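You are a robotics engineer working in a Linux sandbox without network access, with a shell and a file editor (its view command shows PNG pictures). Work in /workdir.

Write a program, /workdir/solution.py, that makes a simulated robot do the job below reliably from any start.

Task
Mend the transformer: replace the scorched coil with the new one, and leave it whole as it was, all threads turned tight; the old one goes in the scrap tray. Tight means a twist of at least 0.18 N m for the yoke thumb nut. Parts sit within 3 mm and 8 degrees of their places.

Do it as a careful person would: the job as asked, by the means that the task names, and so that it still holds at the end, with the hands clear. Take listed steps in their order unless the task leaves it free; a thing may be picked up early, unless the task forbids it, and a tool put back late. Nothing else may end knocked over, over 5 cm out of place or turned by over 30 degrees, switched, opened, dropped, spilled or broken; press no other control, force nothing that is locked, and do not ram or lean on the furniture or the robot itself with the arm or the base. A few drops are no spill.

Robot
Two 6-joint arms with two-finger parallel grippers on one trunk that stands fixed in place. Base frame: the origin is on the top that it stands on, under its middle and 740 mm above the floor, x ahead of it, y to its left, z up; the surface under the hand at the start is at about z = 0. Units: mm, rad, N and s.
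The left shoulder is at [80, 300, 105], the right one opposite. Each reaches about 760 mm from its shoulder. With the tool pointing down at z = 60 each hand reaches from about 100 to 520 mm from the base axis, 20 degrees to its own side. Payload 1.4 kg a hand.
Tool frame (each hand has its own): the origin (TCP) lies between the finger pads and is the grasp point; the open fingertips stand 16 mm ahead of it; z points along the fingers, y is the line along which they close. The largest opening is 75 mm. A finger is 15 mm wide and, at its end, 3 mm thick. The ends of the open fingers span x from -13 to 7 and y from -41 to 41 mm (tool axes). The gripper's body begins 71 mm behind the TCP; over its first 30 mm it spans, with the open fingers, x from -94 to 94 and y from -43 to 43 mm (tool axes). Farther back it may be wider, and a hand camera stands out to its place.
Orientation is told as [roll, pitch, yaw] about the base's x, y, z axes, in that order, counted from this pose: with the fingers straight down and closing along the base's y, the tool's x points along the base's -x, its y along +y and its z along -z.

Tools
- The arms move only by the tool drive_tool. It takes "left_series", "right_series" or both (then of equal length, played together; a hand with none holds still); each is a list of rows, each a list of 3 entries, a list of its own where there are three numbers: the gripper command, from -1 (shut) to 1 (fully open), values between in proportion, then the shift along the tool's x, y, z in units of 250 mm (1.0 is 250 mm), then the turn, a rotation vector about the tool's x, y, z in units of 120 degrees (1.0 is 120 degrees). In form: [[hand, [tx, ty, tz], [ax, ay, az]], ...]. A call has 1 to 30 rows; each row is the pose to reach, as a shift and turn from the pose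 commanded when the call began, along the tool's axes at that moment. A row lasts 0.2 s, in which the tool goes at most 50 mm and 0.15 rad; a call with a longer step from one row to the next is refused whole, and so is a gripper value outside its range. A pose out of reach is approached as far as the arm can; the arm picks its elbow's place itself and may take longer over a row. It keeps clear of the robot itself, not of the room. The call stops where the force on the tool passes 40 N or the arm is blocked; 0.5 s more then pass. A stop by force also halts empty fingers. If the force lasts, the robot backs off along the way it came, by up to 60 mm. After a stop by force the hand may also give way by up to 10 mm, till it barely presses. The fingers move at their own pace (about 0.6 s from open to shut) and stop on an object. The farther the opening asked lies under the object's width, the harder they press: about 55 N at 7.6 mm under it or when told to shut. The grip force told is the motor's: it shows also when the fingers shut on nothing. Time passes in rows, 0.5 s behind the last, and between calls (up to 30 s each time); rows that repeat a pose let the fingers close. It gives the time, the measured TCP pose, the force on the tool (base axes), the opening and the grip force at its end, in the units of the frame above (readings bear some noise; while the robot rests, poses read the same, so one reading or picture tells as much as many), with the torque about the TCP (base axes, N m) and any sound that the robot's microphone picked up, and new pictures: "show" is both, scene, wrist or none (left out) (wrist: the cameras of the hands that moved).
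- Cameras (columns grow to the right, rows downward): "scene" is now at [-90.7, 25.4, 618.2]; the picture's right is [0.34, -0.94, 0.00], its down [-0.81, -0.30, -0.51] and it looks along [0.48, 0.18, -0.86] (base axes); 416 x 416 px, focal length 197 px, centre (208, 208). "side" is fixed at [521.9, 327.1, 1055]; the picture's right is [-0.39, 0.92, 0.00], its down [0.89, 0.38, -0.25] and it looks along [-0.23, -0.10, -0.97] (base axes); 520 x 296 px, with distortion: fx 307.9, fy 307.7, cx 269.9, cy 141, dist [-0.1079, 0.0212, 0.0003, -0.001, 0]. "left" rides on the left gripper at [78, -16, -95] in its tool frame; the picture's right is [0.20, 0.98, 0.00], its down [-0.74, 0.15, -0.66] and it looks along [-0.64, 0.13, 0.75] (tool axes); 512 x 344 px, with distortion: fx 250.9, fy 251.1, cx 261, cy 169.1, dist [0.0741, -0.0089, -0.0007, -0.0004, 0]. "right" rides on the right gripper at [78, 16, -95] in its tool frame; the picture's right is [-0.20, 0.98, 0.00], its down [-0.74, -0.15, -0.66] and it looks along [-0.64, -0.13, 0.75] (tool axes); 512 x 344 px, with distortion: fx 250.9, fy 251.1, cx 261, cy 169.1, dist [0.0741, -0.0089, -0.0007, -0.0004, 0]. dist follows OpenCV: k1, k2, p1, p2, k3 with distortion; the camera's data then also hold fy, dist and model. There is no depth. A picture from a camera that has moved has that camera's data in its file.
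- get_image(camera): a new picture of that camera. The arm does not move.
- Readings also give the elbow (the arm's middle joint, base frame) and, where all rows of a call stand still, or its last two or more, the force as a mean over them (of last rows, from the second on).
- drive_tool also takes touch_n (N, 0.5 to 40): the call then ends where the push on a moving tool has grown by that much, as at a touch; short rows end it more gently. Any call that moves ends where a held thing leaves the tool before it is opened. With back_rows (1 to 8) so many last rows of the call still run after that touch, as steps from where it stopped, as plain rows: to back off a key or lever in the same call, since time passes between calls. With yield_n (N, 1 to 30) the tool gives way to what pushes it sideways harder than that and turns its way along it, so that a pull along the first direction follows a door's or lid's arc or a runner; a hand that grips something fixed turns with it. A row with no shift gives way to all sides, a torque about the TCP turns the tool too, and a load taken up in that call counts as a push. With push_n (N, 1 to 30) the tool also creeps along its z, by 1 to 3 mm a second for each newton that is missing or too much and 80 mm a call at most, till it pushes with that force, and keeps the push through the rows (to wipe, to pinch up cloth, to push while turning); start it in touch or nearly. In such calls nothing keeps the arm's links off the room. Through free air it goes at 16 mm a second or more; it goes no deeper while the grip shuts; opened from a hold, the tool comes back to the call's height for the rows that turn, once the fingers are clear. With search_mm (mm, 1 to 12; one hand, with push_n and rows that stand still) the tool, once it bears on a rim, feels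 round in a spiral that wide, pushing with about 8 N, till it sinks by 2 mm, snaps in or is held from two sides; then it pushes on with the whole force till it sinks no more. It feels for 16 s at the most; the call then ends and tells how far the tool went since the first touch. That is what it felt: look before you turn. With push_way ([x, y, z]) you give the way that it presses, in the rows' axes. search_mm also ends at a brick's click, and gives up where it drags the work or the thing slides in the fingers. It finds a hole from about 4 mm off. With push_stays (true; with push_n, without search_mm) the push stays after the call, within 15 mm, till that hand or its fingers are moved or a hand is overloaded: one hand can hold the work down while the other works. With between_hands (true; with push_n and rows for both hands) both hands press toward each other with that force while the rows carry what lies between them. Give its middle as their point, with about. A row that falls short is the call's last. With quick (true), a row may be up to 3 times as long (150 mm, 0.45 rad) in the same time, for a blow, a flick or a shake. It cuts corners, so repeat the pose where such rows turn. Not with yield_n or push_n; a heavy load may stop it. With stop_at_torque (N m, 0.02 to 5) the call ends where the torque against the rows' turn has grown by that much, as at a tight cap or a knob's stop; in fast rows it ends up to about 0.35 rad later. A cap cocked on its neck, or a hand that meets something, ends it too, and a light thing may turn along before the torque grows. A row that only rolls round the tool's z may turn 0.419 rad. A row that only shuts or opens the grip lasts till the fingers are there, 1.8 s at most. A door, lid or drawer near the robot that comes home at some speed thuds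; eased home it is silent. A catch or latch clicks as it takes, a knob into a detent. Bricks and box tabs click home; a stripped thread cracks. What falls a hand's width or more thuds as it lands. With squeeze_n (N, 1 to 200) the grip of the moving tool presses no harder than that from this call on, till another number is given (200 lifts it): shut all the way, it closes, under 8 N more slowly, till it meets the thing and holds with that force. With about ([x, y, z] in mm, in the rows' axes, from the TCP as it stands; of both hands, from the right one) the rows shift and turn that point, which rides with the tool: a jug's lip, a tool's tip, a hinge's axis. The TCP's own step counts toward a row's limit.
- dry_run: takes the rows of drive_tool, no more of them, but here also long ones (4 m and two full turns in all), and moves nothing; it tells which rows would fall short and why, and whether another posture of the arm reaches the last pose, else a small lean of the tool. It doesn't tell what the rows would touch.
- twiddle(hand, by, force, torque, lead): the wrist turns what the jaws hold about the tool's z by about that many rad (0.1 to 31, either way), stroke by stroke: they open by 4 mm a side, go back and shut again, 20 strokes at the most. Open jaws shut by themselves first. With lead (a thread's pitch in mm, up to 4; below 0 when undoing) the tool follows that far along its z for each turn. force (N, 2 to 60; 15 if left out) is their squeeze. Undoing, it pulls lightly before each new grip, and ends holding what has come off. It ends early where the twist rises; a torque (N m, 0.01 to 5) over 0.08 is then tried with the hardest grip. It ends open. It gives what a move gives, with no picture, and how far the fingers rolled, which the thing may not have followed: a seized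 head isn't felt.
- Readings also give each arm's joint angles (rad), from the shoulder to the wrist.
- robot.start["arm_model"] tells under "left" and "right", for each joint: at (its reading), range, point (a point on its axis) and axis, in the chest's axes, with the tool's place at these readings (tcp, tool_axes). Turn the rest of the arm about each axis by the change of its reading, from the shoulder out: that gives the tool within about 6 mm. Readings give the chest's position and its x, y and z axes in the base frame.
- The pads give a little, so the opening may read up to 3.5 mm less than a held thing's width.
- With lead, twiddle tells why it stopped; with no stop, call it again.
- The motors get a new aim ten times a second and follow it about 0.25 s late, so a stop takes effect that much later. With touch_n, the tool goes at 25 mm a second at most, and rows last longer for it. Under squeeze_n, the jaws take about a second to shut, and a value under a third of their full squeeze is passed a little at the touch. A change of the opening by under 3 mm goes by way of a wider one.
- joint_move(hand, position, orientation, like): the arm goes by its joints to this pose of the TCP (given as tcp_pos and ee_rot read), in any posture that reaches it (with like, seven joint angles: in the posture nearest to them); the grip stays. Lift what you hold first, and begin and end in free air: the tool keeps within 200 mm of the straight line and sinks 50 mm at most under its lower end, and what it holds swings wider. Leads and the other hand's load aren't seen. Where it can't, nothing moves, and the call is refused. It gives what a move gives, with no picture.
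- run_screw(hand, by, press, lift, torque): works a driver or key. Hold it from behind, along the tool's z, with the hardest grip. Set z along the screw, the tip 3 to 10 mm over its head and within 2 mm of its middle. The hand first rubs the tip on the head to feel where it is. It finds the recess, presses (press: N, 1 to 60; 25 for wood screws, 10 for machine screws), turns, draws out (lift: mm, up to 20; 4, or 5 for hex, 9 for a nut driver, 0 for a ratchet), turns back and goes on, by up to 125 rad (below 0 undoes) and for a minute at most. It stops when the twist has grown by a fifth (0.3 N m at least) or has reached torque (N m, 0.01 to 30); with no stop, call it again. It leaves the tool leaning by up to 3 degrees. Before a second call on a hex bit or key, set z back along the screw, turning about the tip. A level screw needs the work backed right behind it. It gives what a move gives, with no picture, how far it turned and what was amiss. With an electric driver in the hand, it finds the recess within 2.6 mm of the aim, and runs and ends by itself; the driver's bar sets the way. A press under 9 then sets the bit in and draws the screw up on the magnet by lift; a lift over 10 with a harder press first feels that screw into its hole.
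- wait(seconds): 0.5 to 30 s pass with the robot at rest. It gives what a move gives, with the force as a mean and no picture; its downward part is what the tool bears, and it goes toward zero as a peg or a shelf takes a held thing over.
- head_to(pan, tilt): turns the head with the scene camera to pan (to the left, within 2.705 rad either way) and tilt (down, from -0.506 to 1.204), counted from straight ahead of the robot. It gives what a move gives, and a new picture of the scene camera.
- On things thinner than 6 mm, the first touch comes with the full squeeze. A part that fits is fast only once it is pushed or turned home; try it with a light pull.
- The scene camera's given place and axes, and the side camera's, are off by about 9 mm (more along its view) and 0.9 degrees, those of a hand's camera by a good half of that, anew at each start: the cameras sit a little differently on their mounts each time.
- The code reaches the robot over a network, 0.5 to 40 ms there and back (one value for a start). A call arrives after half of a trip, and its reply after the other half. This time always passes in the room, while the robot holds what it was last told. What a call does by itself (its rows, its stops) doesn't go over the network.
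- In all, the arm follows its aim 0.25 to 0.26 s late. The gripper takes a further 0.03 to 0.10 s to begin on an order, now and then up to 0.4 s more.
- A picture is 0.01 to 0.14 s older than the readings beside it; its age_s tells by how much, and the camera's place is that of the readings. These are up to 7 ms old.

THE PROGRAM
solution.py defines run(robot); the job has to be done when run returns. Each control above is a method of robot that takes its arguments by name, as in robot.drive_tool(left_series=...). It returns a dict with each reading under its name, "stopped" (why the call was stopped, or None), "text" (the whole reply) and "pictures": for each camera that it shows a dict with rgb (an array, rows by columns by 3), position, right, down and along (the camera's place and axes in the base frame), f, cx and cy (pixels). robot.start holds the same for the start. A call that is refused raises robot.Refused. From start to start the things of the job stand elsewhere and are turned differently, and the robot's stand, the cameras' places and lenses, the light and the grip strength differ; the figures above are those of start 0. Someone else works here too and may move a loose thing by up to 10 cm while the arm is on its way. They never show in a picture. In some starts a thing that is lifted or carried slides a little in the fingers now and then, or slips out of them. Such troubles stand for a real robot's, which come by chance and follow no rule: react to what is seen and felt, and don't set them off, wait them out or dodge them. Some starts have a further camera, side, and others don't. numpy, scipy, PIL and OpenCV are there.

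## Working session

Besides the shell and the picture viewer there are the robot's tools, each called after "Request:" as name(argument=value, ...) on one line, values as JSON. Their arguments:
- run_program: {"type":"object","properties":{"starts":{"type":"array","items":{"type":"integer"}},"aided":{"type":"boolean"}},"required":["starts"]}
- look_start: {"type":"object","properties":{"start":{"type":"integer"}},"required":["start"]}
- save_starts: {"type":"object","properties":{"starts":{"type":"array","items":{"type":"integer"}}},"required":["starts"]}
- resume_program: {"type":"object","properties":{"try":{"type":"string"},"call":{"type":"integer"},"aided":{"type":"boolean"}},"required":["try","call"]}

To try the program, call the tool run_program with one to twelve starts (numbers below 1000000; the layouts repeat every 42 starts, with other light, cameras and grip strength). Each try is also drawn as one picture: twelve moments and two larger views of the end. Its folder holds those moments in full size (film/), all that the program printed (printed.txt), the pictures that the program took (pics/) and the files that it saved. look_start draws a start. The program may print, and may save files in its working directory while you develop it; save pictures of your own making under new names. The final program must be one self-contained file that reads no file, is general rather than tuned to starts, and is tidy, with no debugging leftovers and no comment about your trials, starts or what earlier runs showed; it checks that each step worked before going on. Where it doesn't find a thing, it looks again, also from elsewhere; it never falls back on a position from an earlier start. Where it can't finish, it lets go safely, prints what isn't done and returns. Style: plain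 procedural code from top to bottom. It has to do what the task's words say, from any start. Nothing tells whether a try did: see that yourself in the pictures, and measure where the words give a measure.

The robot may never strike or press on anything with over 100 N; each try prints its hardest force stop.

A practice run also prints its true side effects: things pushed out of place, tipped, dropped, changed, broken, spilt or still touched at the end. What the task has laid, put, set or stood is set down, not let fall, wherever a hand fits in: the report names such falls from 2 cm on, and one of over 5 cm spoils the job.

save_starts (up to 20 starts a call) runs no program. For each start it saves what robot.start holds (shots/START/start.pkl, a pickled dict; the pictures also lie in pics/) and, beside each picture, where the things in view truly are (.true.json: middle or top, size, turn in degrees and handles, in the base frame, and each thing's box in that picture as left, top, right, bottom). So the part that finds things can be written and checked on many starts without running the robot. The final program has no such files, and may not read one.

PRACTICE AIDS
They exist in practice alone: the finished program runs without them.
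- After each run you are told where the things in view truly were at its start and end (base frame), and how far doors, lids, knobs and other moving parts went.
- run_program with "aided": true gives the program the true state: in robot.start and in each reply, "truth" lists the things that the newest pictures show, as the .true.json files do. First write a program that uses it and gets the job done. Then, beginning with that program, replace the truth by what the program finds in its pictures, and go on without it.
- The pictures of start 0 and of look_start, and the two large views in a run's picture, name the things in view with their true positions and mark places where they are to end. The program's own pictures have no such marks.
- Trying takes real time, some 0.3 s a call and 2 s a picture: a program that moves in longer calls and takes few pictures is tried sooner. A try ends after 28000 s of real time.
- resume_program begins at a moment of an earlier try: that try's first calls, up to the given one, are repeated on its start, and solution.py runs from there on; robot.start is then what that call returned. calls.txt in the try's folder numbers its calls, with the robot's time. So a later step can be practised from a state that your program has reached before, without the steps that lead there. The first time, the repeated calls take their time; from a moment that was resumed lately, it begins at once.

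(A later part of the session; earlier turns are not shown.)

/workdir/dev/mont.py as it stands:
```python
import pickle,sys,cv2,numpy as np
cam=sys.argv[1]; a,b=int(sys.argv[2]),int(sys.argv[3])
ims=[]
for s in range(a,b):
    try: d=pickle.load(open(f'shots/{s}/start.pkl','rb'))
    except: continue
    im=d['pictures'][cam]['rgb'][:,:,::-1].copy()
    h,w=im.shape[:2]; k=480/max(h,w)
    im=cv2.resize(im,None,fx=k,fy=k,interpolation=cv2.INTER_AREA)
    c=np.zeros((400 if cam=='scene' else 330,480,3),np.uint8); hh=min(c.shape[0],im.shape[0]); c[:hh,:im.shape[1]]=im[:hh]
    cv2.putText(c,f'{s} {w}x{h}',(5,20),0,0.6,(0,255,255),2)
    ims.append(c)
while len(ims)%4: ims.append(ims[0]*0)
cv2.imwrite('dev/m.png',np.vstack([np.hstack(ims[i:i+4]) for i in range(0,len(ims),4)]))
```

View /workdir/dev/m.png

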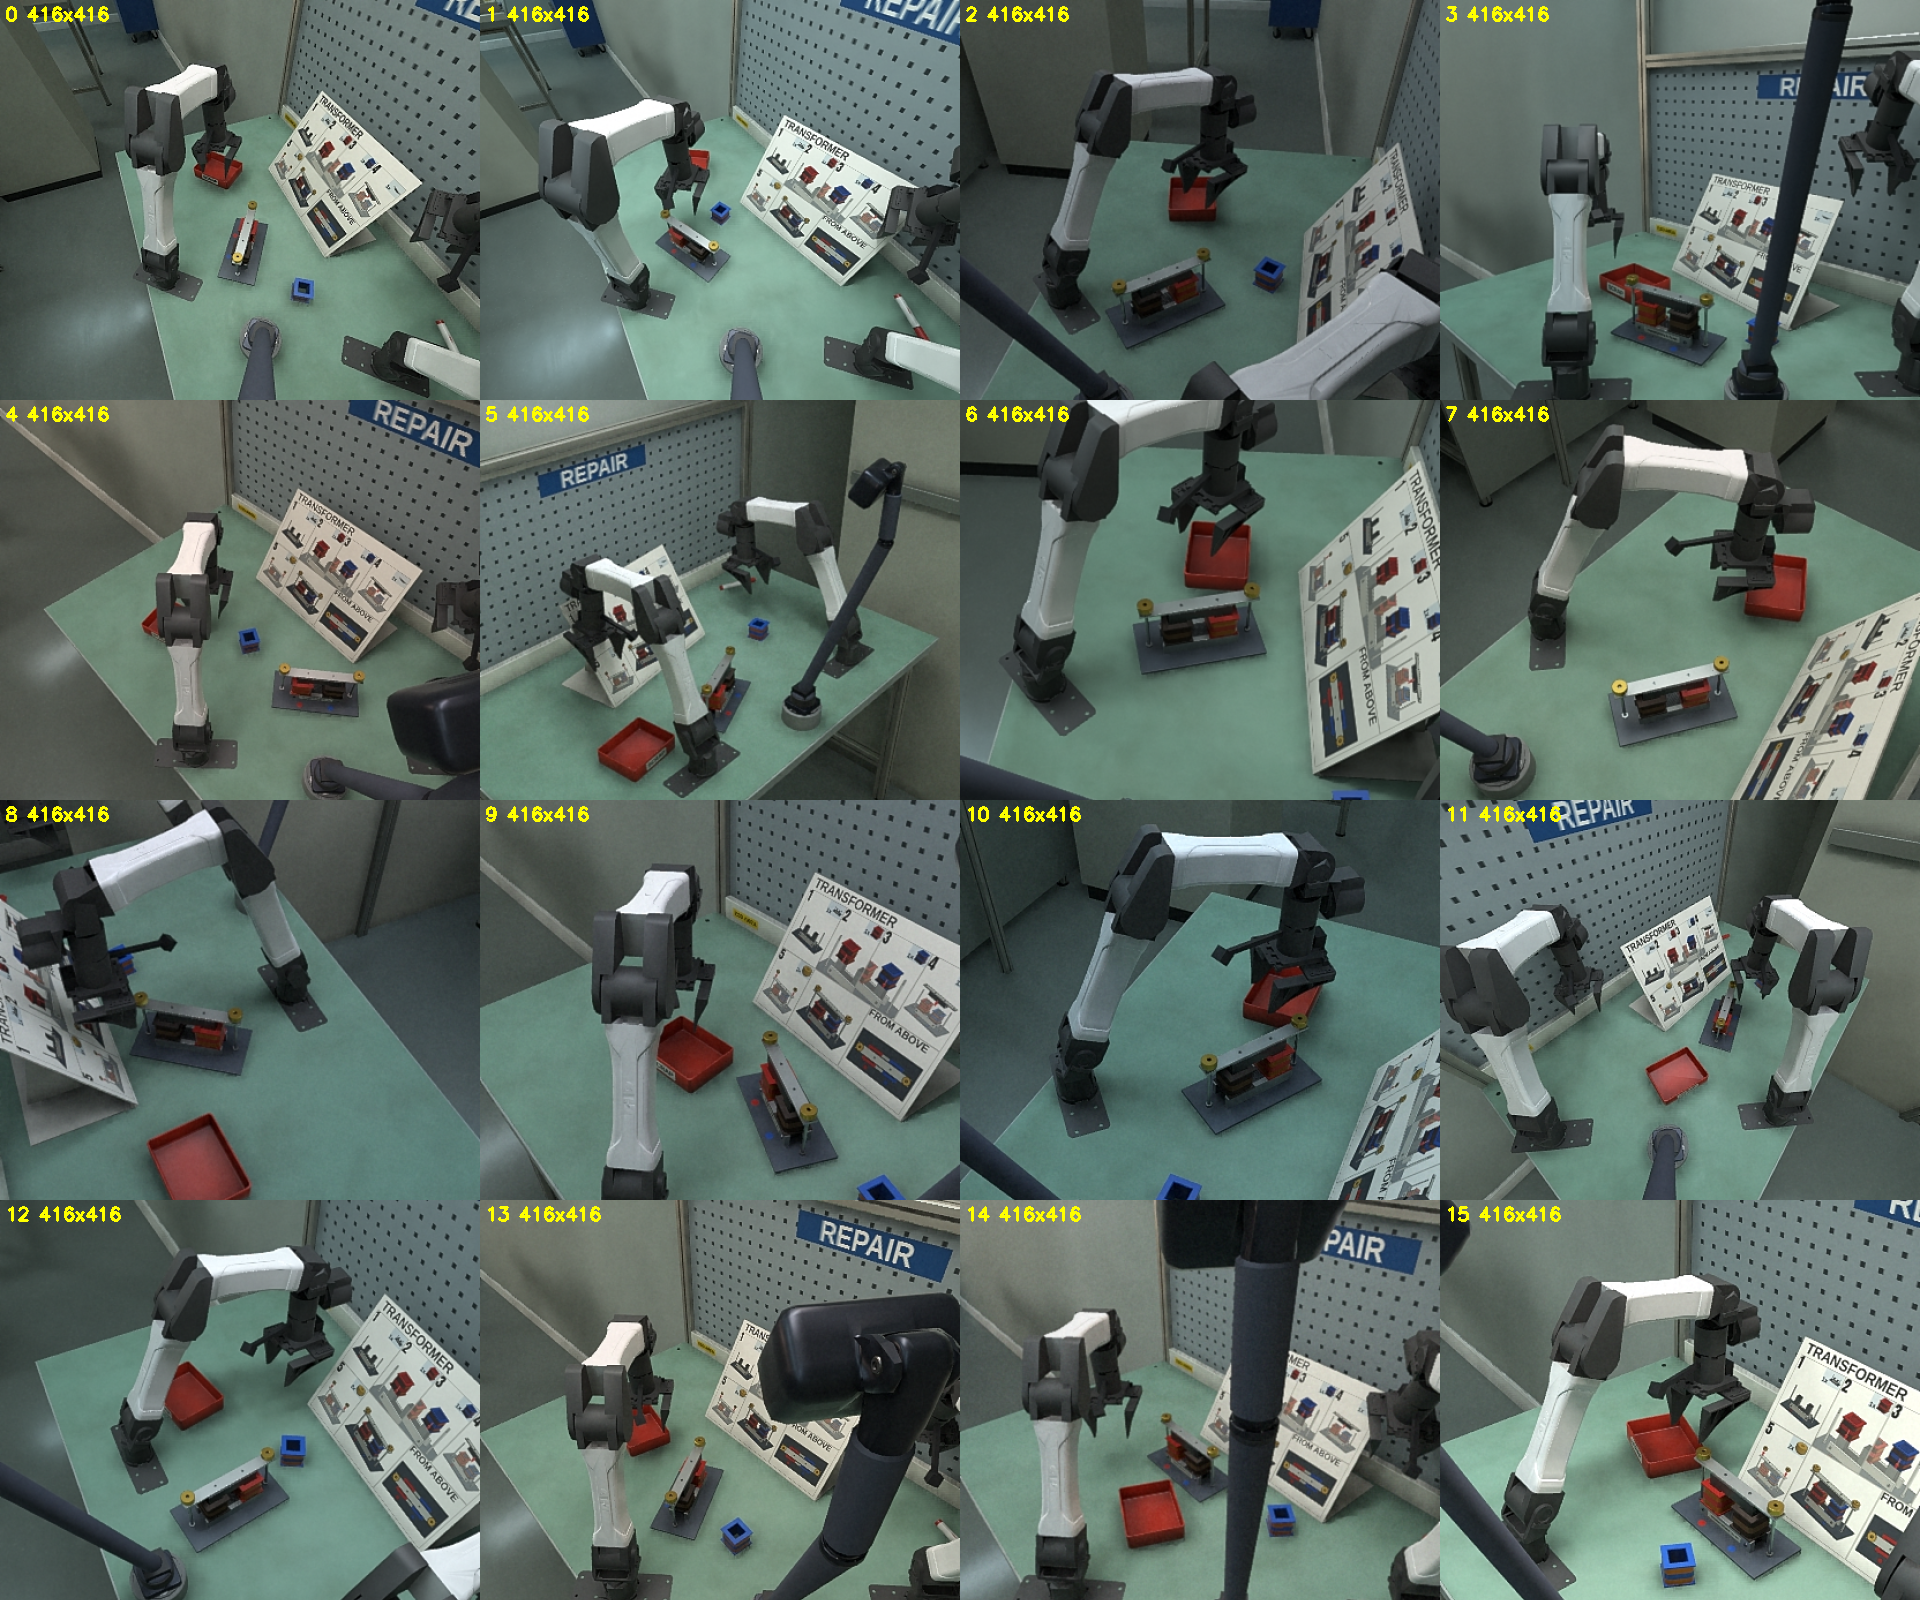

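```bash
cd /workdir && python3 dev/mont.py side 0 16; python3 - <<'E'
import pickle,numpy as np
for s in range(42):
    try: d=pickle.load(open(f'/workdir/shots/{s}/start.pkl','rb'))
    except: continue
    p=d['pictures']['side']; l=d['pictures']['left']; sc=d['pictures']['scene']
    print(s,p['position'],p['f'],p['rgb'].shape,p.get('model'),'|',l['f'],l['rgb'].shape,l.get('dist'),l.get('model'),'|',sc['rgb'].shape,sc.get('dist'))
E
```

```text
0 [ 521.9  327.1 1055. ] 307.9 (296, 520, 3) radial | 250.9 (344, 512, 3) [ 0.0741 -0.0089 -0.0007 -0.0004  0.    ] radial | (416, 416, 3) None
1 [ 178.    33.  1109.3] 271.0 (296, 520, 3) radial | 250.9 (344, 512, 3) [ 0.0741 -0.0089 -0.0007 -0.0004  0.    ] radial | (416, 416, 3) None
2 [  68.6  341.9 1051.1] 360.7 (296, 520, 3) radial | 250.9 (344, 512, 3) [ 0.0741 -0.0089 -0.0007 -0.0004  0.    ] radial | (416, 416, 3) None
3 [ 291.8  181.7 1057. ] 382.2 (296, 520, 3) radial | 250.9 (344, 512, 3) [ 0.0741 -0.0089 -0.0007 -0.0004  0.    ] radial | (416, 416, 3) None
4 [  58.9  462.4 1389.8] 382.2 (296, 520, 3) radial | 250.9 (344, 512, 3) [ 0.0741 -0.0089 -0.0007 -0.0004  0.    ] radial | (416, 416, 3) None
5 [ 506.1 -877.7 1476. ] 382.2 (296, 520, 3) radial | 250.9 (344, 512, 3) [ 0.0741 -0.0089 -0.0007 -0.0004  0.    ] radial | (416, 416, 3) None
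6 [401.8 912.7 434.5] 382.2 (296, 520, 3) radial | 250.9 (344, 512, 3) [ 0.0741 -0.0089 -0.0007 -0.0004  0.    ] radial | (416, 416, 3) None
7 [ 158.8  314.7 1023.4] 382.2 (296, 520, 3) radial | 250.9 (344, 512, 3) [ 0.0741 -0.0089 -0.0007 -0.0004  0.    ] radial | (416, 416, 3) None
8 [   6.2 1129.7  459.8] 380.6 (296, 520, 3) radial | 250.9 (344, 512, 3) [ 0.0741 -0.0089 -0.0007 -0.0004  0.    ] radial | (416, 416, 3) None
9 [ -31.3  -13.2 1334.5] 382.2 (296, 520, 3) radial | 250.9 (344, 512, 3) [ 0.0741 -0.0089 -0.0007 -0.0004  0.    ] radial | (416, 416, 3) None
10 [  50.8  248.3 1039.7] 360.2 (296, 520, 3) radial | 250.9 (344, 512, 3) [ 0.0741 -0.0089 -0.0007 -0.0004  0.    ] radial | (416, 416, 3) None
11 [ 515.8   85.6 1002.1] 382.2 (296, 520, 3) radial | 250.9 (344, 512, 3) [ 0.0741 -0.0089 -0.0007 -0.0004  0.    ] radial | (416, 416, 3) None
12 [-246.9   56.  1343.9] 382.2 (296, 520, 3) radial | 250.9 (344, 512, 3) [ 0.0741 -0.0089 -0.0007 -0.0004  0.    ] radial | (416, 416, 3) None
13 [ 621.9  194.  1045.9] 343.5 (296, 520, 3) radial | 250.9 (344, 512, 3) [ 0.0741 -0.0089 -0.0007 -0.0004  0.    ] radial | (416, 416, 3) None
14 [-183.3  154.8 1295.6] 382.2 (296, 520, 3) radial | 250.9 (344, 512, 3) [ 0.0741 -0.0089 -0.0007 -0.0004  0.    ] radial | (416, 416, 3) None
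15 [-123.9  892.6  509.1] 382.2 (296, 520, 3) radial | 250.9 (344, 512, 3) [ 0.0741 -0.0089 -0.0007 -0.0004  0.    ] radial | (416, 416, 3) None
16 [-118.5  309.5 1320. ] 382.2 (296, 520, 3) radial | 250.9 (344, 512, 3) [ 0.0741 -0.0089 -0.0007 -0.0004  0.    ] radial | (416, 416, 3) None
17 [-252.2  102.7 1331.7] 382.2 (296, 520, 3) radial | 250.9 (344, 512, 3) [ 0.0741 -0.0089 -0.0007 -0.0004  0.    ] radial | (416, 416, 3) None
18 [ -53.    68.4 1148.4] 382.2 (296, 520, 3) radial | 250.9 (344, 512, 3) [ 0.0741 -0.0089 -0.0007 -0.0004  0.    ] radial | (416, 416, 3) None
19 [  58.9  -48.4 1026.1] 317.8 (296, 520, 3) radial | 250.9 (344, 512, 3) [ 0.0741 -0.0089 -0.0007 -0.0004  0.    ] radial | (416, 416, 3) None
20 [   9.5  199.3 1020.3] 318.7 (296, 520, 3) radial | 250.9 (344, 512, 3) [ 0.0741 -0.0089 -0.0007 -0.0004  0.    ] radial | (416, 416, 3) None
21 [   2.4  -33.9 1018.9] 318.6 (296, 520, 3) radial | 250.9 (344, 512, 3) [ 0.0741 -0.0089 -0.0007 -0.0004  0.    ] radial | (416, 416, 3) None
22 [-390.2  891.4  570.6] 382.2 (296, 520, 3) radial | 250.9 (344, 512, 3) [ 0.0741 -0.0089 -0.0007 -0.0004  0.    ] radial | (416, 416, 3) None
24 [ 147.   379.9 1043. ] 350.4 (296, 520, 3) radial | 250.9 (344, 512, 3) [ 0.0741 -0.0089 -0.0007 -0.0004  0.    ] radial | (416, 416, 3) None
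25 [351.4 946.  382.1] 382.2 (296, 520, 3) radial | 250.9 (344, 512, 3) [ 0.0741 -0.0089 -0.0007 -0.0004  0.    ] radial | (416, 416, 3) None
26 [ 138.8  -34.3 1005.6] 314.4 (296, 520, 3) radial | 250.9 (344, 512, 3) [ 0.0741 -0.0089 -0.0007 -0.0004  0.    ] radial | (416, 416, 3) None
27 [ 322.6  315.  1055.5] 306.9 (296, 520, 3) radial | 250.9 (344, 512, 3) [ 0.0741 -0.0089 -0.0007 -0.0004  0.    ] radial | (416, 416, 3) None
28 [ 539.1 1373.8  532.8] 382.2 (296, 520, 3) radial | 250.9 (344, 512, 3) [ 0.0741 -0.0089 -0.0007 -0.0004  0.    ] radial | (416, 416, 3) None
29 [  21.7 1006.   478.7] 382.2 (296, 520, 3) radial | 250.9 (344, 512, 3) [ 0.0741 -0.0089 -0.0007 -0.0004  0.    ] radial | (416, 416, 3) None
30 [ 300.2 1676.3  690.3] 382.2 (296, 520, 3) radial | 250.9 (344, 512, 3) [ 0.0741 -0.0089 -0.0007 -0.0004  0.    ] radial | (416, 416, 3) None
31 [ 606.5   83.7 1393.6] 374.4 (296, 520, 3) radial | 250.9 (344, 512, 3) [ 0.0741 -0.0089 -0.0007 -0.0004  0.    ] radial | (416, 416, 3) None
32 [164.9 200.5 983.1] 315.2 (296, 520, 3) radial | 250.9 (344, 512, 3) [ 0.0741 -0.0089 -0.0007 -0.0004  0.    ] radial | (416, 416, 3) None
33 [ 545.2  298.5 1029.2] 339.5 (296, 520, 3) radial | 250.9 (344, 512, 3) [ 0.0741 -0.0089 -0.0007 -0.0004  0.    ] radial | (416, 416, 3) None
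34 [-114.7  378.7 1335.3] 382.2 (296, 520, 3) radial | 250.9 (344, 512, 3) [ 0.0741 -0.0089 -0.0007 -0.0004  0.    ] radial | (416, 416, 3) None
35 [ 251.8 1073.7  393.4] 382.2 (296, 520, 3) radial | 250.9 (344, 512, 3) [ 0.0741 -0.0089 -0.0007 -0.0004  0.    ] radial | (416, 416, 3) None
36 [676.8 224.3 979.8] 382.2 (296, 520, 3) radial | 250.9 (344, 512, 3) [ 0.0741 -0.0089 -0.0007 -0.0004  0.    ] radial | (416, 416, 3) None
37 [ 562.1   84.2 1072.4] 348.7 (296, 520, 3) radial | 250.9 (344, 512, 3) [ 0.0741 -0.0089 -0.0007 -0.0004  0.    ] radial | (416, 416, 3) None
38 [ 561.   161.6 1027.2] 370.3 (296, 520, 3) radial | 250.9 (344, 512, 3) [ 0.0741 -0.0089 -0.0007 -0.0004  0.    ] radial | (416, 416, 3) None
39 [ 502.2  371.2 1397.2] 382.2 (296, 520, 3) radial | 250.9 (344, 512, 3) [ 0.0741 -0.0089 -0.0007 -0.0004  0.    ] radial | (416, 416, 3) None
40 [ 433.5 -140.9 1454.8] 382.2 (296, 520, 3) radial | 250.9 (344, 512, 3) [ 0.0741 -0.0089 -0.0007 -0.0004  0.    ] radial | (416, 416, 3) None
41 [ 591.2 1400.7  379.6] 382.2 (296, 520, 3) radial | 250.9 (344, 512, 3) [ 0.0741 -0.0089 -0.0007 -0.0004  0.    ] radial | (416, 416, 3) None
```

View /workdir/dev/m.png

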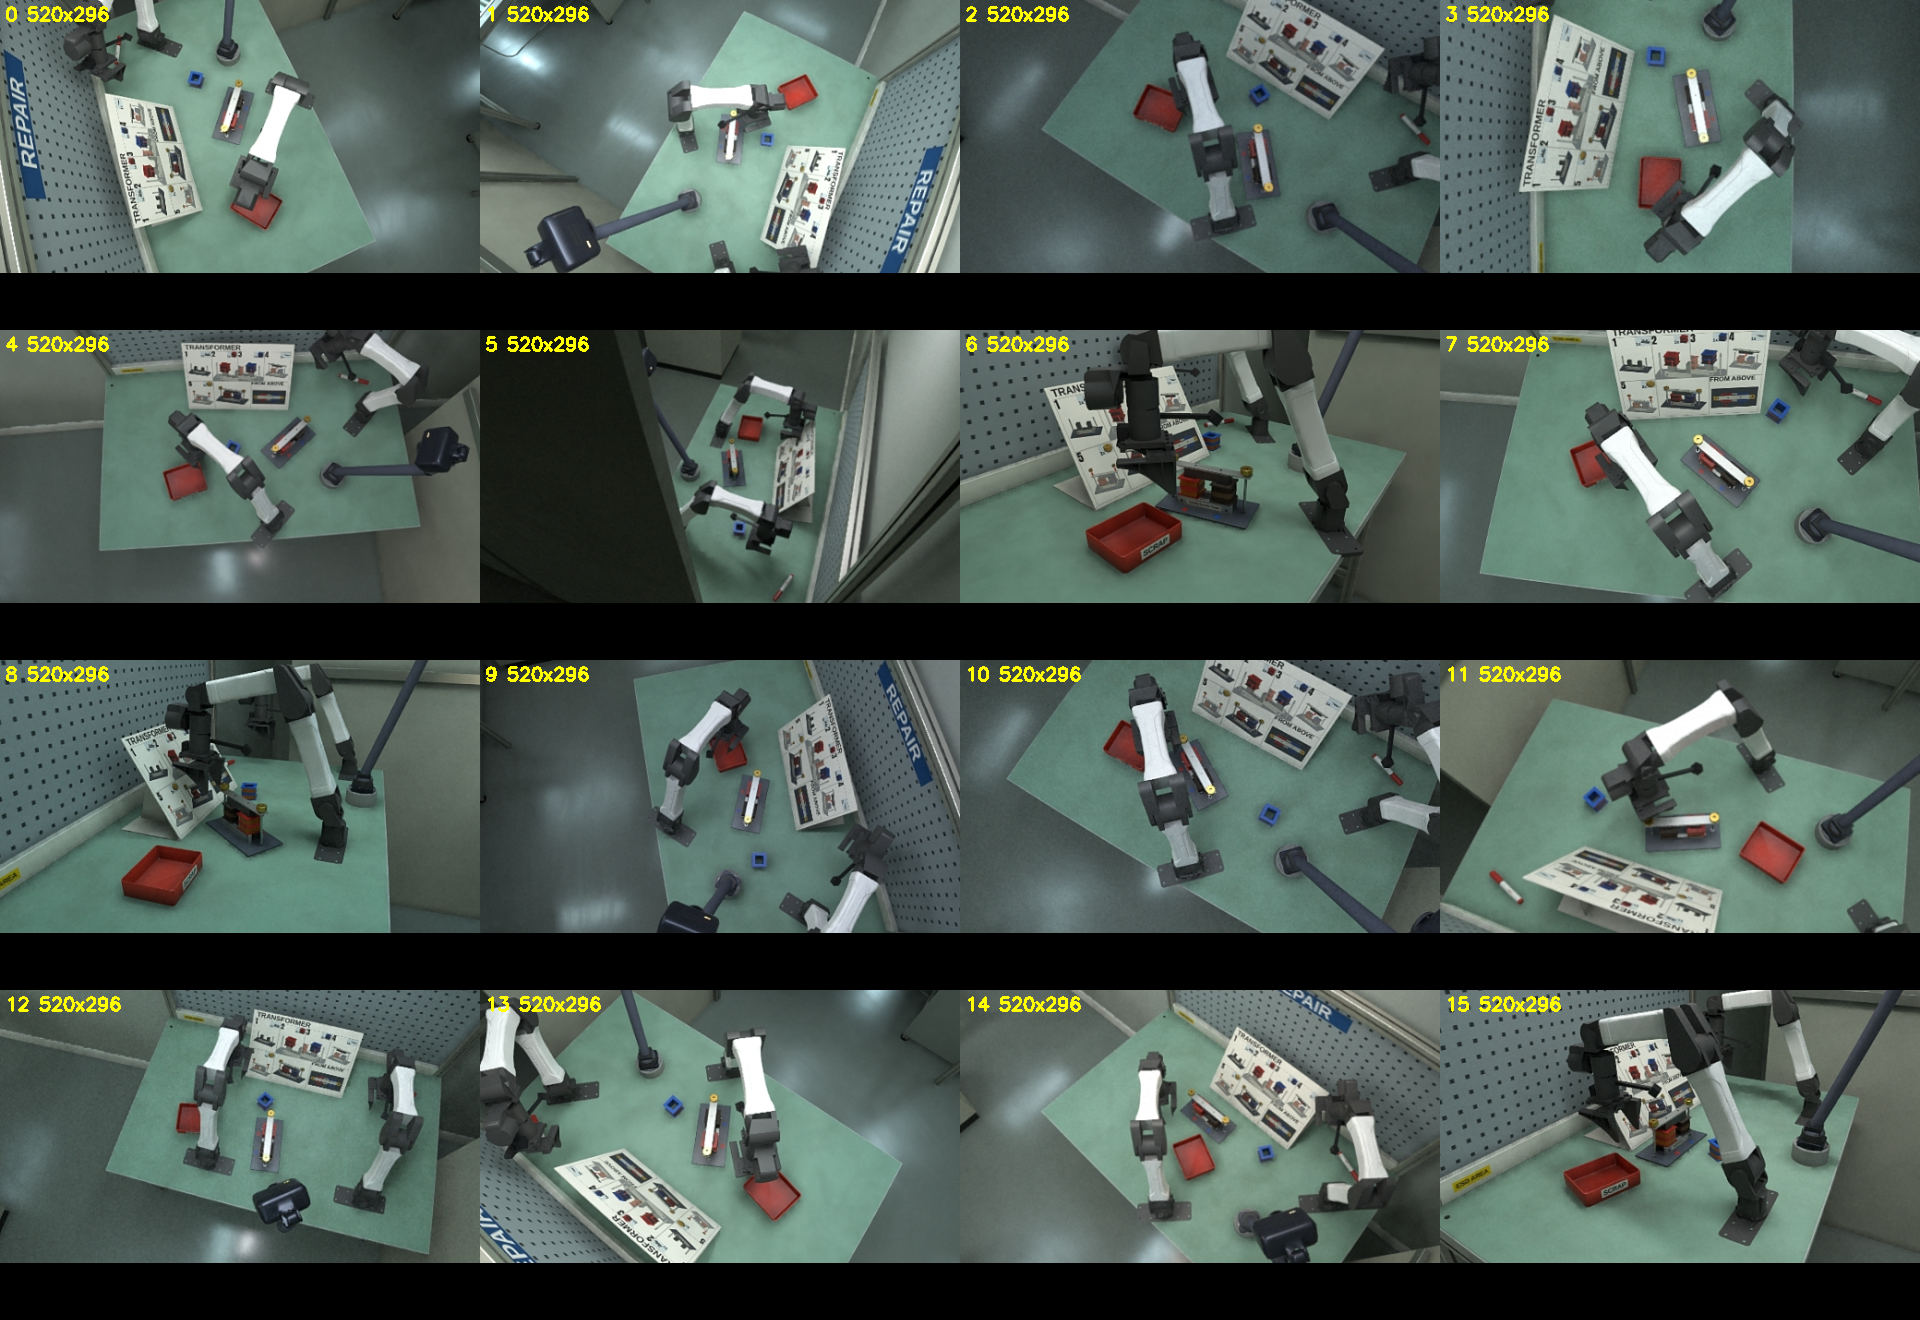

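```bash
cd /workdir && cat > solution.py <<'E'
import numpy as np, pickle
from scipy.spatial.transform import Rotation as Rot
R0=np.diag([-1.,1,-1])
def rot_of(rpy): return Rot.from_euler('xyz',rpy).as_matrix()@R0
LOG=[]
def run(robot):
    st=robot.start
    print(st['truth'])
    h='left'
    P=np.array(st[h+'_tcp_pos']);R=rot_of(st[h+'_ee_rot'])
    def go(p,Rn,g=1,show='wrist'):
        nonlocal P,R
        d=R.T@(np.array(p)-P); rv=Rot.from_matrix(R.T@Rn).as_rotvec()
        n=int(max(np.ceil(np.linalg.norm(d)/35),np.ceil(np.linalg.norm(rv)/0.12),1))
        rows=[[g,list(d*k/n/250),list(rv*k/n/(2*np.pi/3))] for k in list(range(1,n+1))+[n,n]]
        r=robot.drive_tool(**{h+'_series':rows},show=show)
        P=np.array(p,float);R=Rn
        print('cmd',P,Rot.from_matrix(R@R0.T).as_euler('xyz').round(3));print(r['text'])
        LOG.append((P,R,r))
        return r
    go([396,296,230],rot_of([0,0,0]))
    go([233,127,230],rot_of([0,0,0.12]))
    go([233,127,180],rot_of([0,0,0.12]))
    go([233,127,180],rot_of([0,0,0.12-1.57]))
    go([320,138,150],rot_of([0,0,0.12-1.57]))
    go([320,138,150],rot_of([0,0,0.12]))
    go([145,116,150],rot_of([0,0,0.12-0.7]))
    go([250,150,200],rot_of([0,-0.9,-0.7]))
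    go([170,-40,160],rot_of([0,0,-1.2]))
    pickle.dump(LOG,open('log.pkl','wb'))
E
```

```text
(no output)
```

Request:
run_program(starts=[0], aided=true)

```text
start 0: the program ran to its end; ended at 20 s after 9 calls; force stops 1, the hardest at 40 N; side effects: none; picture: runs/005_start0/film.png
truly, at the start (base frame, mm): transformer core middle [233.0, 127.0, 57.0], turned -173.0 degrees; red transformer coil middle [271.0, 132.0, 55.0], turned -173.0 degrees; new coil middle [160.0, -68.0, 22.0], turned 10.0 degrees; core yoke middle [233.0, 127.0, 91.0], turned -173.0 degrees; yoke thumb nut middle [320.0, 138.0, 111.0], turned -173.0 degrees; yoke thumb nut middle [145.0, 116.0, 111.0], turned -173.0 degrees; scorched coil middle [194.0, 122.0, 55.0], turned -173.0 degrees; scrap tray top [512.0, 339.0, 4.0], turned -98.0 degrees; scrap tray middle [512.0, 339.0, 20.0], turned -98.0 degrees; marker pen middle [156.0, -453.0, 9.0], turned -155.0 degrees; leaflet middle [515.0, -43.0, 133.0], turned -138.0 degrees
truly, at the end (base frame, mm): transformer core middle [236.0, 135.0, 57.0], turned 170.0 degrees; red transformer coil middle [275.0, 129.0, 55.0], turned 170.0 degrees; new coil middle [160.0, -68.0, 22.0], turned 10.0 degrees; core yoke middle [236.0, 135.0, 91.0], turned 170.0 degrees; yoke thumb nut middle [323.0, 120.0, 111.0], turned 170.0 degrees; yoke thumb nut middle [150.0, 150.0, 111.0], turned 167.0 degrees; scorched coil middle [197.0, 142.0, 55.0], turned 170.0 degrees; scrap tray top [512.0, 339.0, 4.0], turned -98.0 degrees; marker pen middle [156.0, -453.0, 9.0], turned -155.0 degrees; leaflet middle [515.0, -43.0, 133.0], turned -138.0 degrees
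9.0, -296.7, 181.9]
right_ee_rot: [0.009, -0.506, -0.003]
right_contact_force: [-0.4, -0.6, 0.0]
right_mean force: [0.27, 0.17, 0.24]
right_torque: [0.0, -0.02, -0.03]
right_finger_gap: 74.9
right_grasp_force: 0.1
right_joint angles: [0.01, -0.363, 0.0, 1.927, 1.07, 1.569, 0.012]
right_elbow: [-14.0, -301.0, 352.0]
left joints allow a turn about the tool's z of: [3.142, -1.222]
chest position: [-0.0, 0.0, 104.8]
chest axes: [[1.0, 0.0, 0.0], [0.0, 1.0, 0.0], [0.0, 0.0, 1.0]]
head pan, tilt: [0.353, 1.037]
stops so far: 1, the hardest at 40 N
cmd [250. 150. 200.] [-0.  -0.9 -0.7]
clock: 17.8
left_tcp_pos: [184.3, 135.9, 171.6]
left_ee_rot: [-0.112, -0.765, -0.38]
left_contact_force: [-0.9, -0.9, 1.8]
left_mean force: [-0.48, -0.71, 2.07]
left_torque: [0.02, 0.05, 0.01]
left_finger_gap: 74.9
left_grasp_force: 0.0
left_joint angles: [1.133, -0.738, 0.0, 2.232, 0.969, 1.972, 0.565]
left_elbow: [-7.0, 443.1, 299.9]
right_tcp_pos: [309.0, -296.6, 181.9]
right_ee_rot: [0.009, -0.506, -0.003]
right_contact_force: [-0.4, -0.1, 0.9]
right_mean force: [0.01, 0.11, 0.14]
right_torque: [-0.01, 0.0, 0.01]
right_finger_gap: 74.9
right_grasp_force: 0.1
right_joint angles: [0.01, -0.363, 0.0, 1.927, 1.07, 1.569, 0.012]
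right_elbow: [-14.0, -301.0, 352.0]
left joints allow a turn about the tool's z of: [2.967, -1.571]
chest position: [-0.0, 0.0, 104.8]
chest axes: [[1.0, 0.0, 0.0], [0.0, 1.0, 0.0], [0.0, 0.0, 1.0]]
head pan, tilt: [0.353, 1.037]
stops so far: 1, the hardest at 40 N
cmd [170. -40. 160.] [ 0.   0.  -1.2]
clock: 20.1
left_tcp_pos: [150.1, -56.4, 140.8]
left_ee_rot: [-0.119, 0.035, -0.936]
left_contact_force: [-2.9, 6.3, -2.3]
left_torque: [0.01, -0.01, 0.0]
left_finger_gap: 74.9
left_grasp_force: 0.0
left_joint angles: [1.232, 0.56, 0.0, 1.054, 1.525, 1.447, 0.3]
left_elbow: [113.0, 149.0, 328.9]
left hand out of reach, approached as far as the arm can: row 9 (row 9: joint 4 at its end (1 is at the shoulder); short by 8.0 mm and 0.035 rad)
right_tcp_pos: [309.0, -296.7, 181.9]
right_ee_rot: [0.009, -0.506, -0.003]
right_contact_force: [-0.5, 0.4, 0.2]
right_torque: [-0.04, -0.05, -0.04]
right_finger_gap: 74.9
right_grasp_force: 0.0
right_joint angles: [0.01, -0.363, 0.0, 1.927, 1.07, 1.569, 0.012]
right_elbow: [-14.0, -301.0, 352.0]
left joints allow a turn about the tool's z of: [2.443, -1.745]
chest position: [-0.0, 0.0, 104.8]
chest axes: [[1.0, 0.0, 0.0], [0.0, 1.0, 0.0], [0.0, 0.0, 1.0]]
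head pan, tilt: [0.353, 1.037]
stops so far: 1, the hardest at 40 N
```

```bash
cd /workdir/runs/005_start0 && ls . pics film; cat calls.txt; grep -v '^right_\|^chest\|^head' printed.txt | cut -c1-400 | head -110
```

```text
.:
calls.txt
film
film.png
log.pkl
pics
printed.txt
solution.py

film:
00_0s.png
01_0s.png
02_8s.png
03_8s.png
04_8s.png
05_13s.png
06_13s.png
07_20s.png
08_20s.png
09_20s.png
10_20s.png
11_20s.png

pics:
000_left.json
000_left.png
000_right.json
000_right.png
000_scene.json
000_scene.png
000_side.json
000_side.png
001_left.json
001_left.png
002_left.json
002_left.png
003_left.json
003_left.png
004_left.json
004_left.png
006_left.json
006_left.png
007_left.json
007_left.png
009_left.json
009_left.png
010_left.json
010_left.png
011_left.json
011_left.png
1 0.8 s drive_tool
2 3.1 s drive_tool
3 4.4 s drive_tool
4 8.1 s drive_tool
5 9.4 s drive_tool
6 13.2 s drive_tool
7 15.3 s drive_tool
8 17.8 s drive_tool
9 20.1 s drive_tool
[{'name': 'transformer core', 'centre': [233.0, 127.0, 57.0], 'size': [220.0, 110.0, 114.0], 'yaw': -173.0, 'tilt': 0, 'foot_top_z': [0.0, 114.0]}, {'name': 'red transformer coil', 'centre': [271.0, 132.0, 55.0], 'size': [50.0, 50.0, 44.0], 'yaw': -173.0, 'tilt': 0, 'foot_top_z': [33.0, 77.0]}, {'name': 'new coil', 'centre': [160.0, -68.0, 22.0], 'size': [50.0, 50.0, 44.0], 'yaw': 10.0, 'tilt': 0,
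cmd [396. 296. 230.] [0. 0. 0.]
clock: 0.8
left_tcp_pos: [394.1, 296.4, 150.3]
left_ee_rot: [-0.005, 0.016, 0.002]
left_contact_force: [-4.7, -0.1, -1.9]
left_torque: [-0.03, -0.01, 0.0]
left_finger_gap: 74.9
left_grasp_force: 0.0
left_joint angles: [0.007, 0.447, 0.0, 1.176, 1.534, 1.566, 0.009]
left_elbow: [194.0, 299.0, 343.0]
left hand out of reach, approached as far as the arm can: row 1 (row 1: joint 4 at its end (1 is at the shoulder); short by 8.0 mm and 0.0 rad)
left joints allow a turn about the tool's z of: [2.094, -2.094]
cmd [233. 127. 230.] [0.   0.   0.12]
clock: 3.1
left_tcp_pos: [236.3, 124.8, 154.5]
left_ee_rot: [-0.007, 0.016, 0.117]
left_contact_force: [2.2, -1.3, 0.8]
left_mean force: [2.98, -2.02, 1.76]
left_torque: [-0.02, -0.03, -0.05]
left_finger_gap: 74.9
left_grasp_force: 0.1
left_joint angles: [0.649, 0.033, 0.0, 1.677, 1.436, 1.555, 0.766]
left_elbow: [82.9, 283.0, 368.8]
left joints allow a turn about the tool's z of: [2.967, -1.222]
cmd [233. 127. 180.] [0.   0.   0.12]
clock: 4.4
left_tcp_pos: [232.3, 125.2, 104.1]
left_ee_rot: [0.0, 0.017, 0.119]
left_contact_force: [2.4, -1.0, 0.2]
left_mean force: [2.2, -0.44, 0.12]
left_torque: [-0.04, 0.04, -0.01]
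left_finger_gap: 74.9
left_grasp_force: 0.1
left_joint angles: [0.658, 0.024, 0.0, 1.887, 1.243, 1.559, 0.777]
left_elbow: [81.0, 284.0, 369.2]
left joints allow a turn about the tool's z of: [2.967, -1.222]
cmd [233. 127. 180.] [ 0.    0.   -1.45]
clock: 8.1
left_tcp_pos: [234.2, 128.4, 107.8]
left_ee_rot: [0.016, -0.016, -1.07]
left_contact_force: [1.0, 0.1, 3.4]
left_mean force: [1.51, -0.33, 2.97]
left_torque: [-0.26, -0.32, 3.19]
left_finger_gap: 75.2
left_grasp_force: 0.8
left_joint angles: [0.827, 0.042, 0.0, 1.848, 1.234, 1.581, -0.241]
left_elbow: [81.1, 277.1, 369.1]
left joints allow a turn about the tool's z of: [1.396, -2.793]
cmd [320. 138. 150.] [ 0.    0.   -1.45]
clock: 9.4
left_tcp_pos: [239.5, 142.0, 115.0]
left_ee_rot: [-0.178, 0.061, -1.192]
left_contact_force: [1.7, -1.0, 0.7]
left_torque: [0.03, 0.07, 0.08]
left_finger_gap: 74.9
left_grasp_force: 0.1
left_joint angles: [0.716, 0.148, 0.0, 1.731, 1.398, 1.44, -0.48]
left_elbow: [105.1, 261.0, 366.0]
left joints allow a turn about the tool's z of: [1.571, -2.793]
stops so far: 1, the hardest at 40 N
stopped in row 4 (left hand): the force on the tool passed its limit at 40 N (the readings are from after the stop); the commanded pose is now the measured one
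cmd [320. 138. 150.] [0.   0.   0.12]
clock: 13.2
left_tcp_pos: [247.2, 138.9, 111.0]
left_ee_rot: [0.039, 0.152, 0.349]
left_contact_force: [1.9, -1.3, 0.6]
left_mean force: [2.6, -2.11, 0.84]
left_torque: [-0.03, 0.0, -0.03]
left_finger_gap: 74.9
left_grasp_force: 0.1
left_joint angles: [0.517, 0.115, 0.0, 1.798, 1.358, 1.482, 0.857]
left_elbow: [103.9, 274.9, 367.0]
left joints allow a turn about the tool's z of: [3.142, -1.047]
stops so far: 1, the hardest at 40 N
cmd [145. 116. 150.] [ 0.    0.   -0.58]
clock: 15.3
left_tcp_pos: [87.5, 79.0, 135.0]
left_ee_rot: [-0.052, 0.136, -0.353]
left_contact_force: [0.1, -0.1, -1.5]
left_mean force: [-0.11, 0.04, -1.75]
left_torque: [0.01, -0.07, -0.04]
left_finger_gap: 74.9
left_grasp_force: 0.0
left_joint angles: [1.196, -0.059, 0.0, 1.874, 1.377, 1.435, 0.843]
left_elbow: [62.0, 296.0, 368.8]
left joints allow a turn about the tool's z of: [3.142, -1.222]
stops so far: 1, the hardest at 40 N
cmd [250. 150. 200.] [-0.  -0.9 -0.7]
clock: 17.8
left_tcp_pos: [184.3, 135.9, 171.6]
left_ee_rot: [-0.112, -0.765, -0.38]
left_contact_force: [-0.9, -0.9, 1.8]
left_mean force: [-0.48, -0.71, 2.07]
left_torque: [0.02, 0.05, 0.01]
left_finger_gap: 74.9
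left_grasp_force: 0.0
left_joint angles: [1.133, -0.738, 0.0, 2.232, 0.969, 1.972, 0.565]
left_elbow: [-7.0, 443.1, 299.9]
left joints allow a turn about the tool's z of: [2.967, -1.571]
stops so far: 1, the hardest at 40 N
cmd [170. -40. 160.] [ 0.   0.  -1.2]
clock: 20.1
left_tcp_pos: [150.1, -56.4, 140.8]
left_ee_rot: [-0.119, 0.035, -0.936]
left_contact_force: [-2.9, 6.3, -2.3]
left_torque: [0.01, -0.01, 0.0]
left_finger_gap: 74.9
left_grasp_force: 0.0
left_joint angles: [1.232, 0.56, 0.0, 1.054, 1.525, 1.447, 0.3]
```

View /workdir/runs/005_start0/film.png

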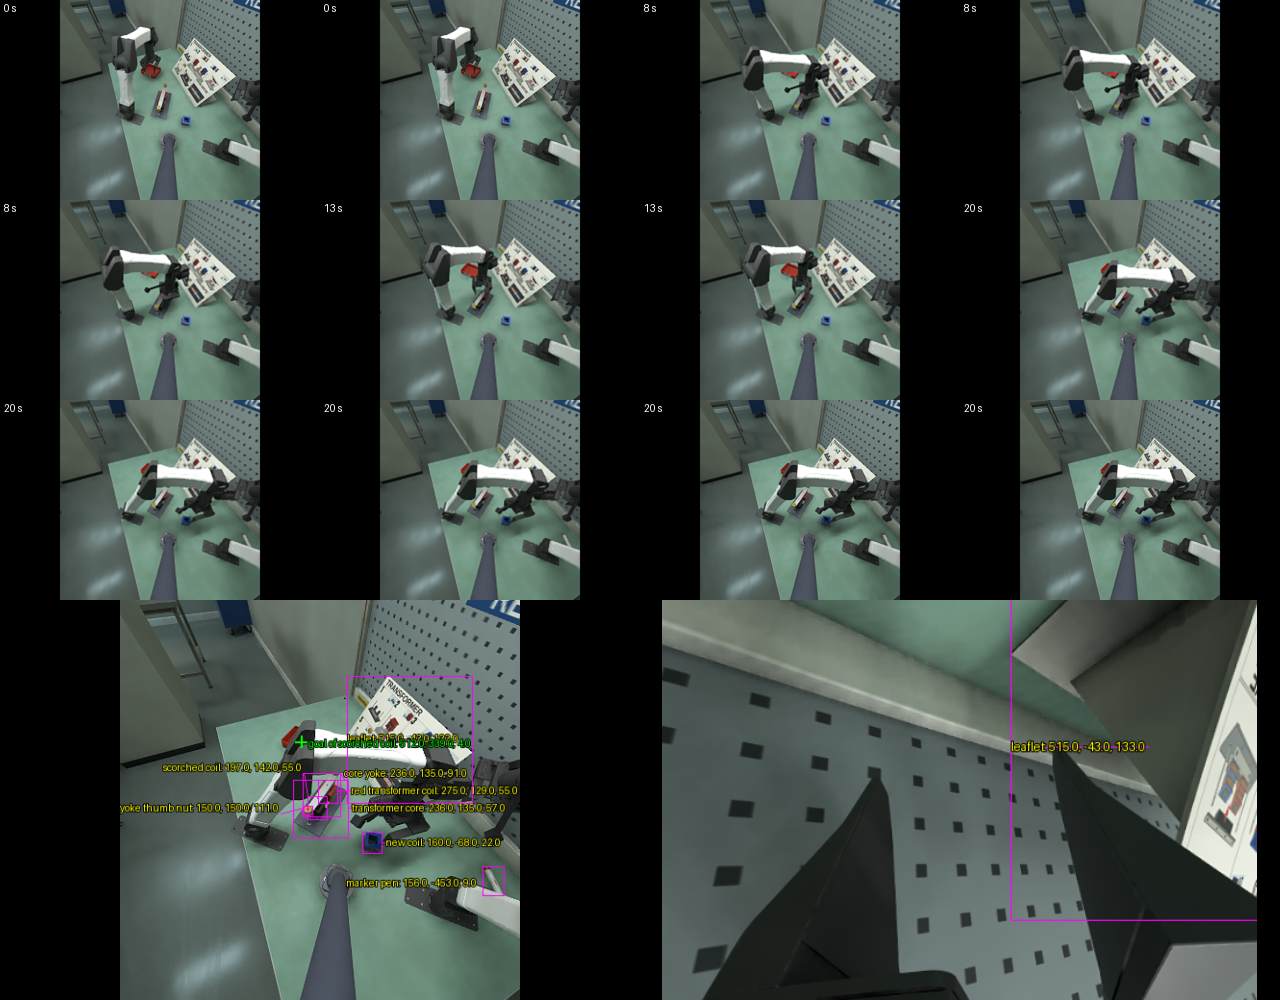

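```bash
cd /workdir && cat > dev/grid.py <<'E'
import sys,cv2,numpy as np,os
# usage: grid.py out cols scale files...
out,cols,k=sys.argv[1],int(sys.argv[2]),float(sys.argv[3])
ims=[]
for f in sys.argv[4:]:
    im=cv2.imread(f); im=cv2.resize(im,None,fx=k,fy=k,interpolation=cv2.INTER_CUBIC if k>1 else cv2.INTER_AREA)
    cv2.putText(im,os.path.basename(f)[:-4],(4,16),0,0.5,(0,255,255),1); ims.append(im)
H=max(i.shape[0] for i in ims);W=max(i.shape[1] for i in ims)
ims=[cv2.copyMakeBorder(i,0,H-i.shape[0],0,W-i.shape[1],0) for i in ims]
while len(ims)%cols: ims.append(ims[0]*0)
cv2.imwrite(out,np.vstack([np.hstack(ims[i:i+cols]) for i in range(0,len(ims),cols)]))
E
python3 dev/grid.py dev/m.png 3 1.25 runs/005_start0/pics/00[2-9]_left.png runs/005_start0/pics/01*_left.png
```

```text
(no output)
```

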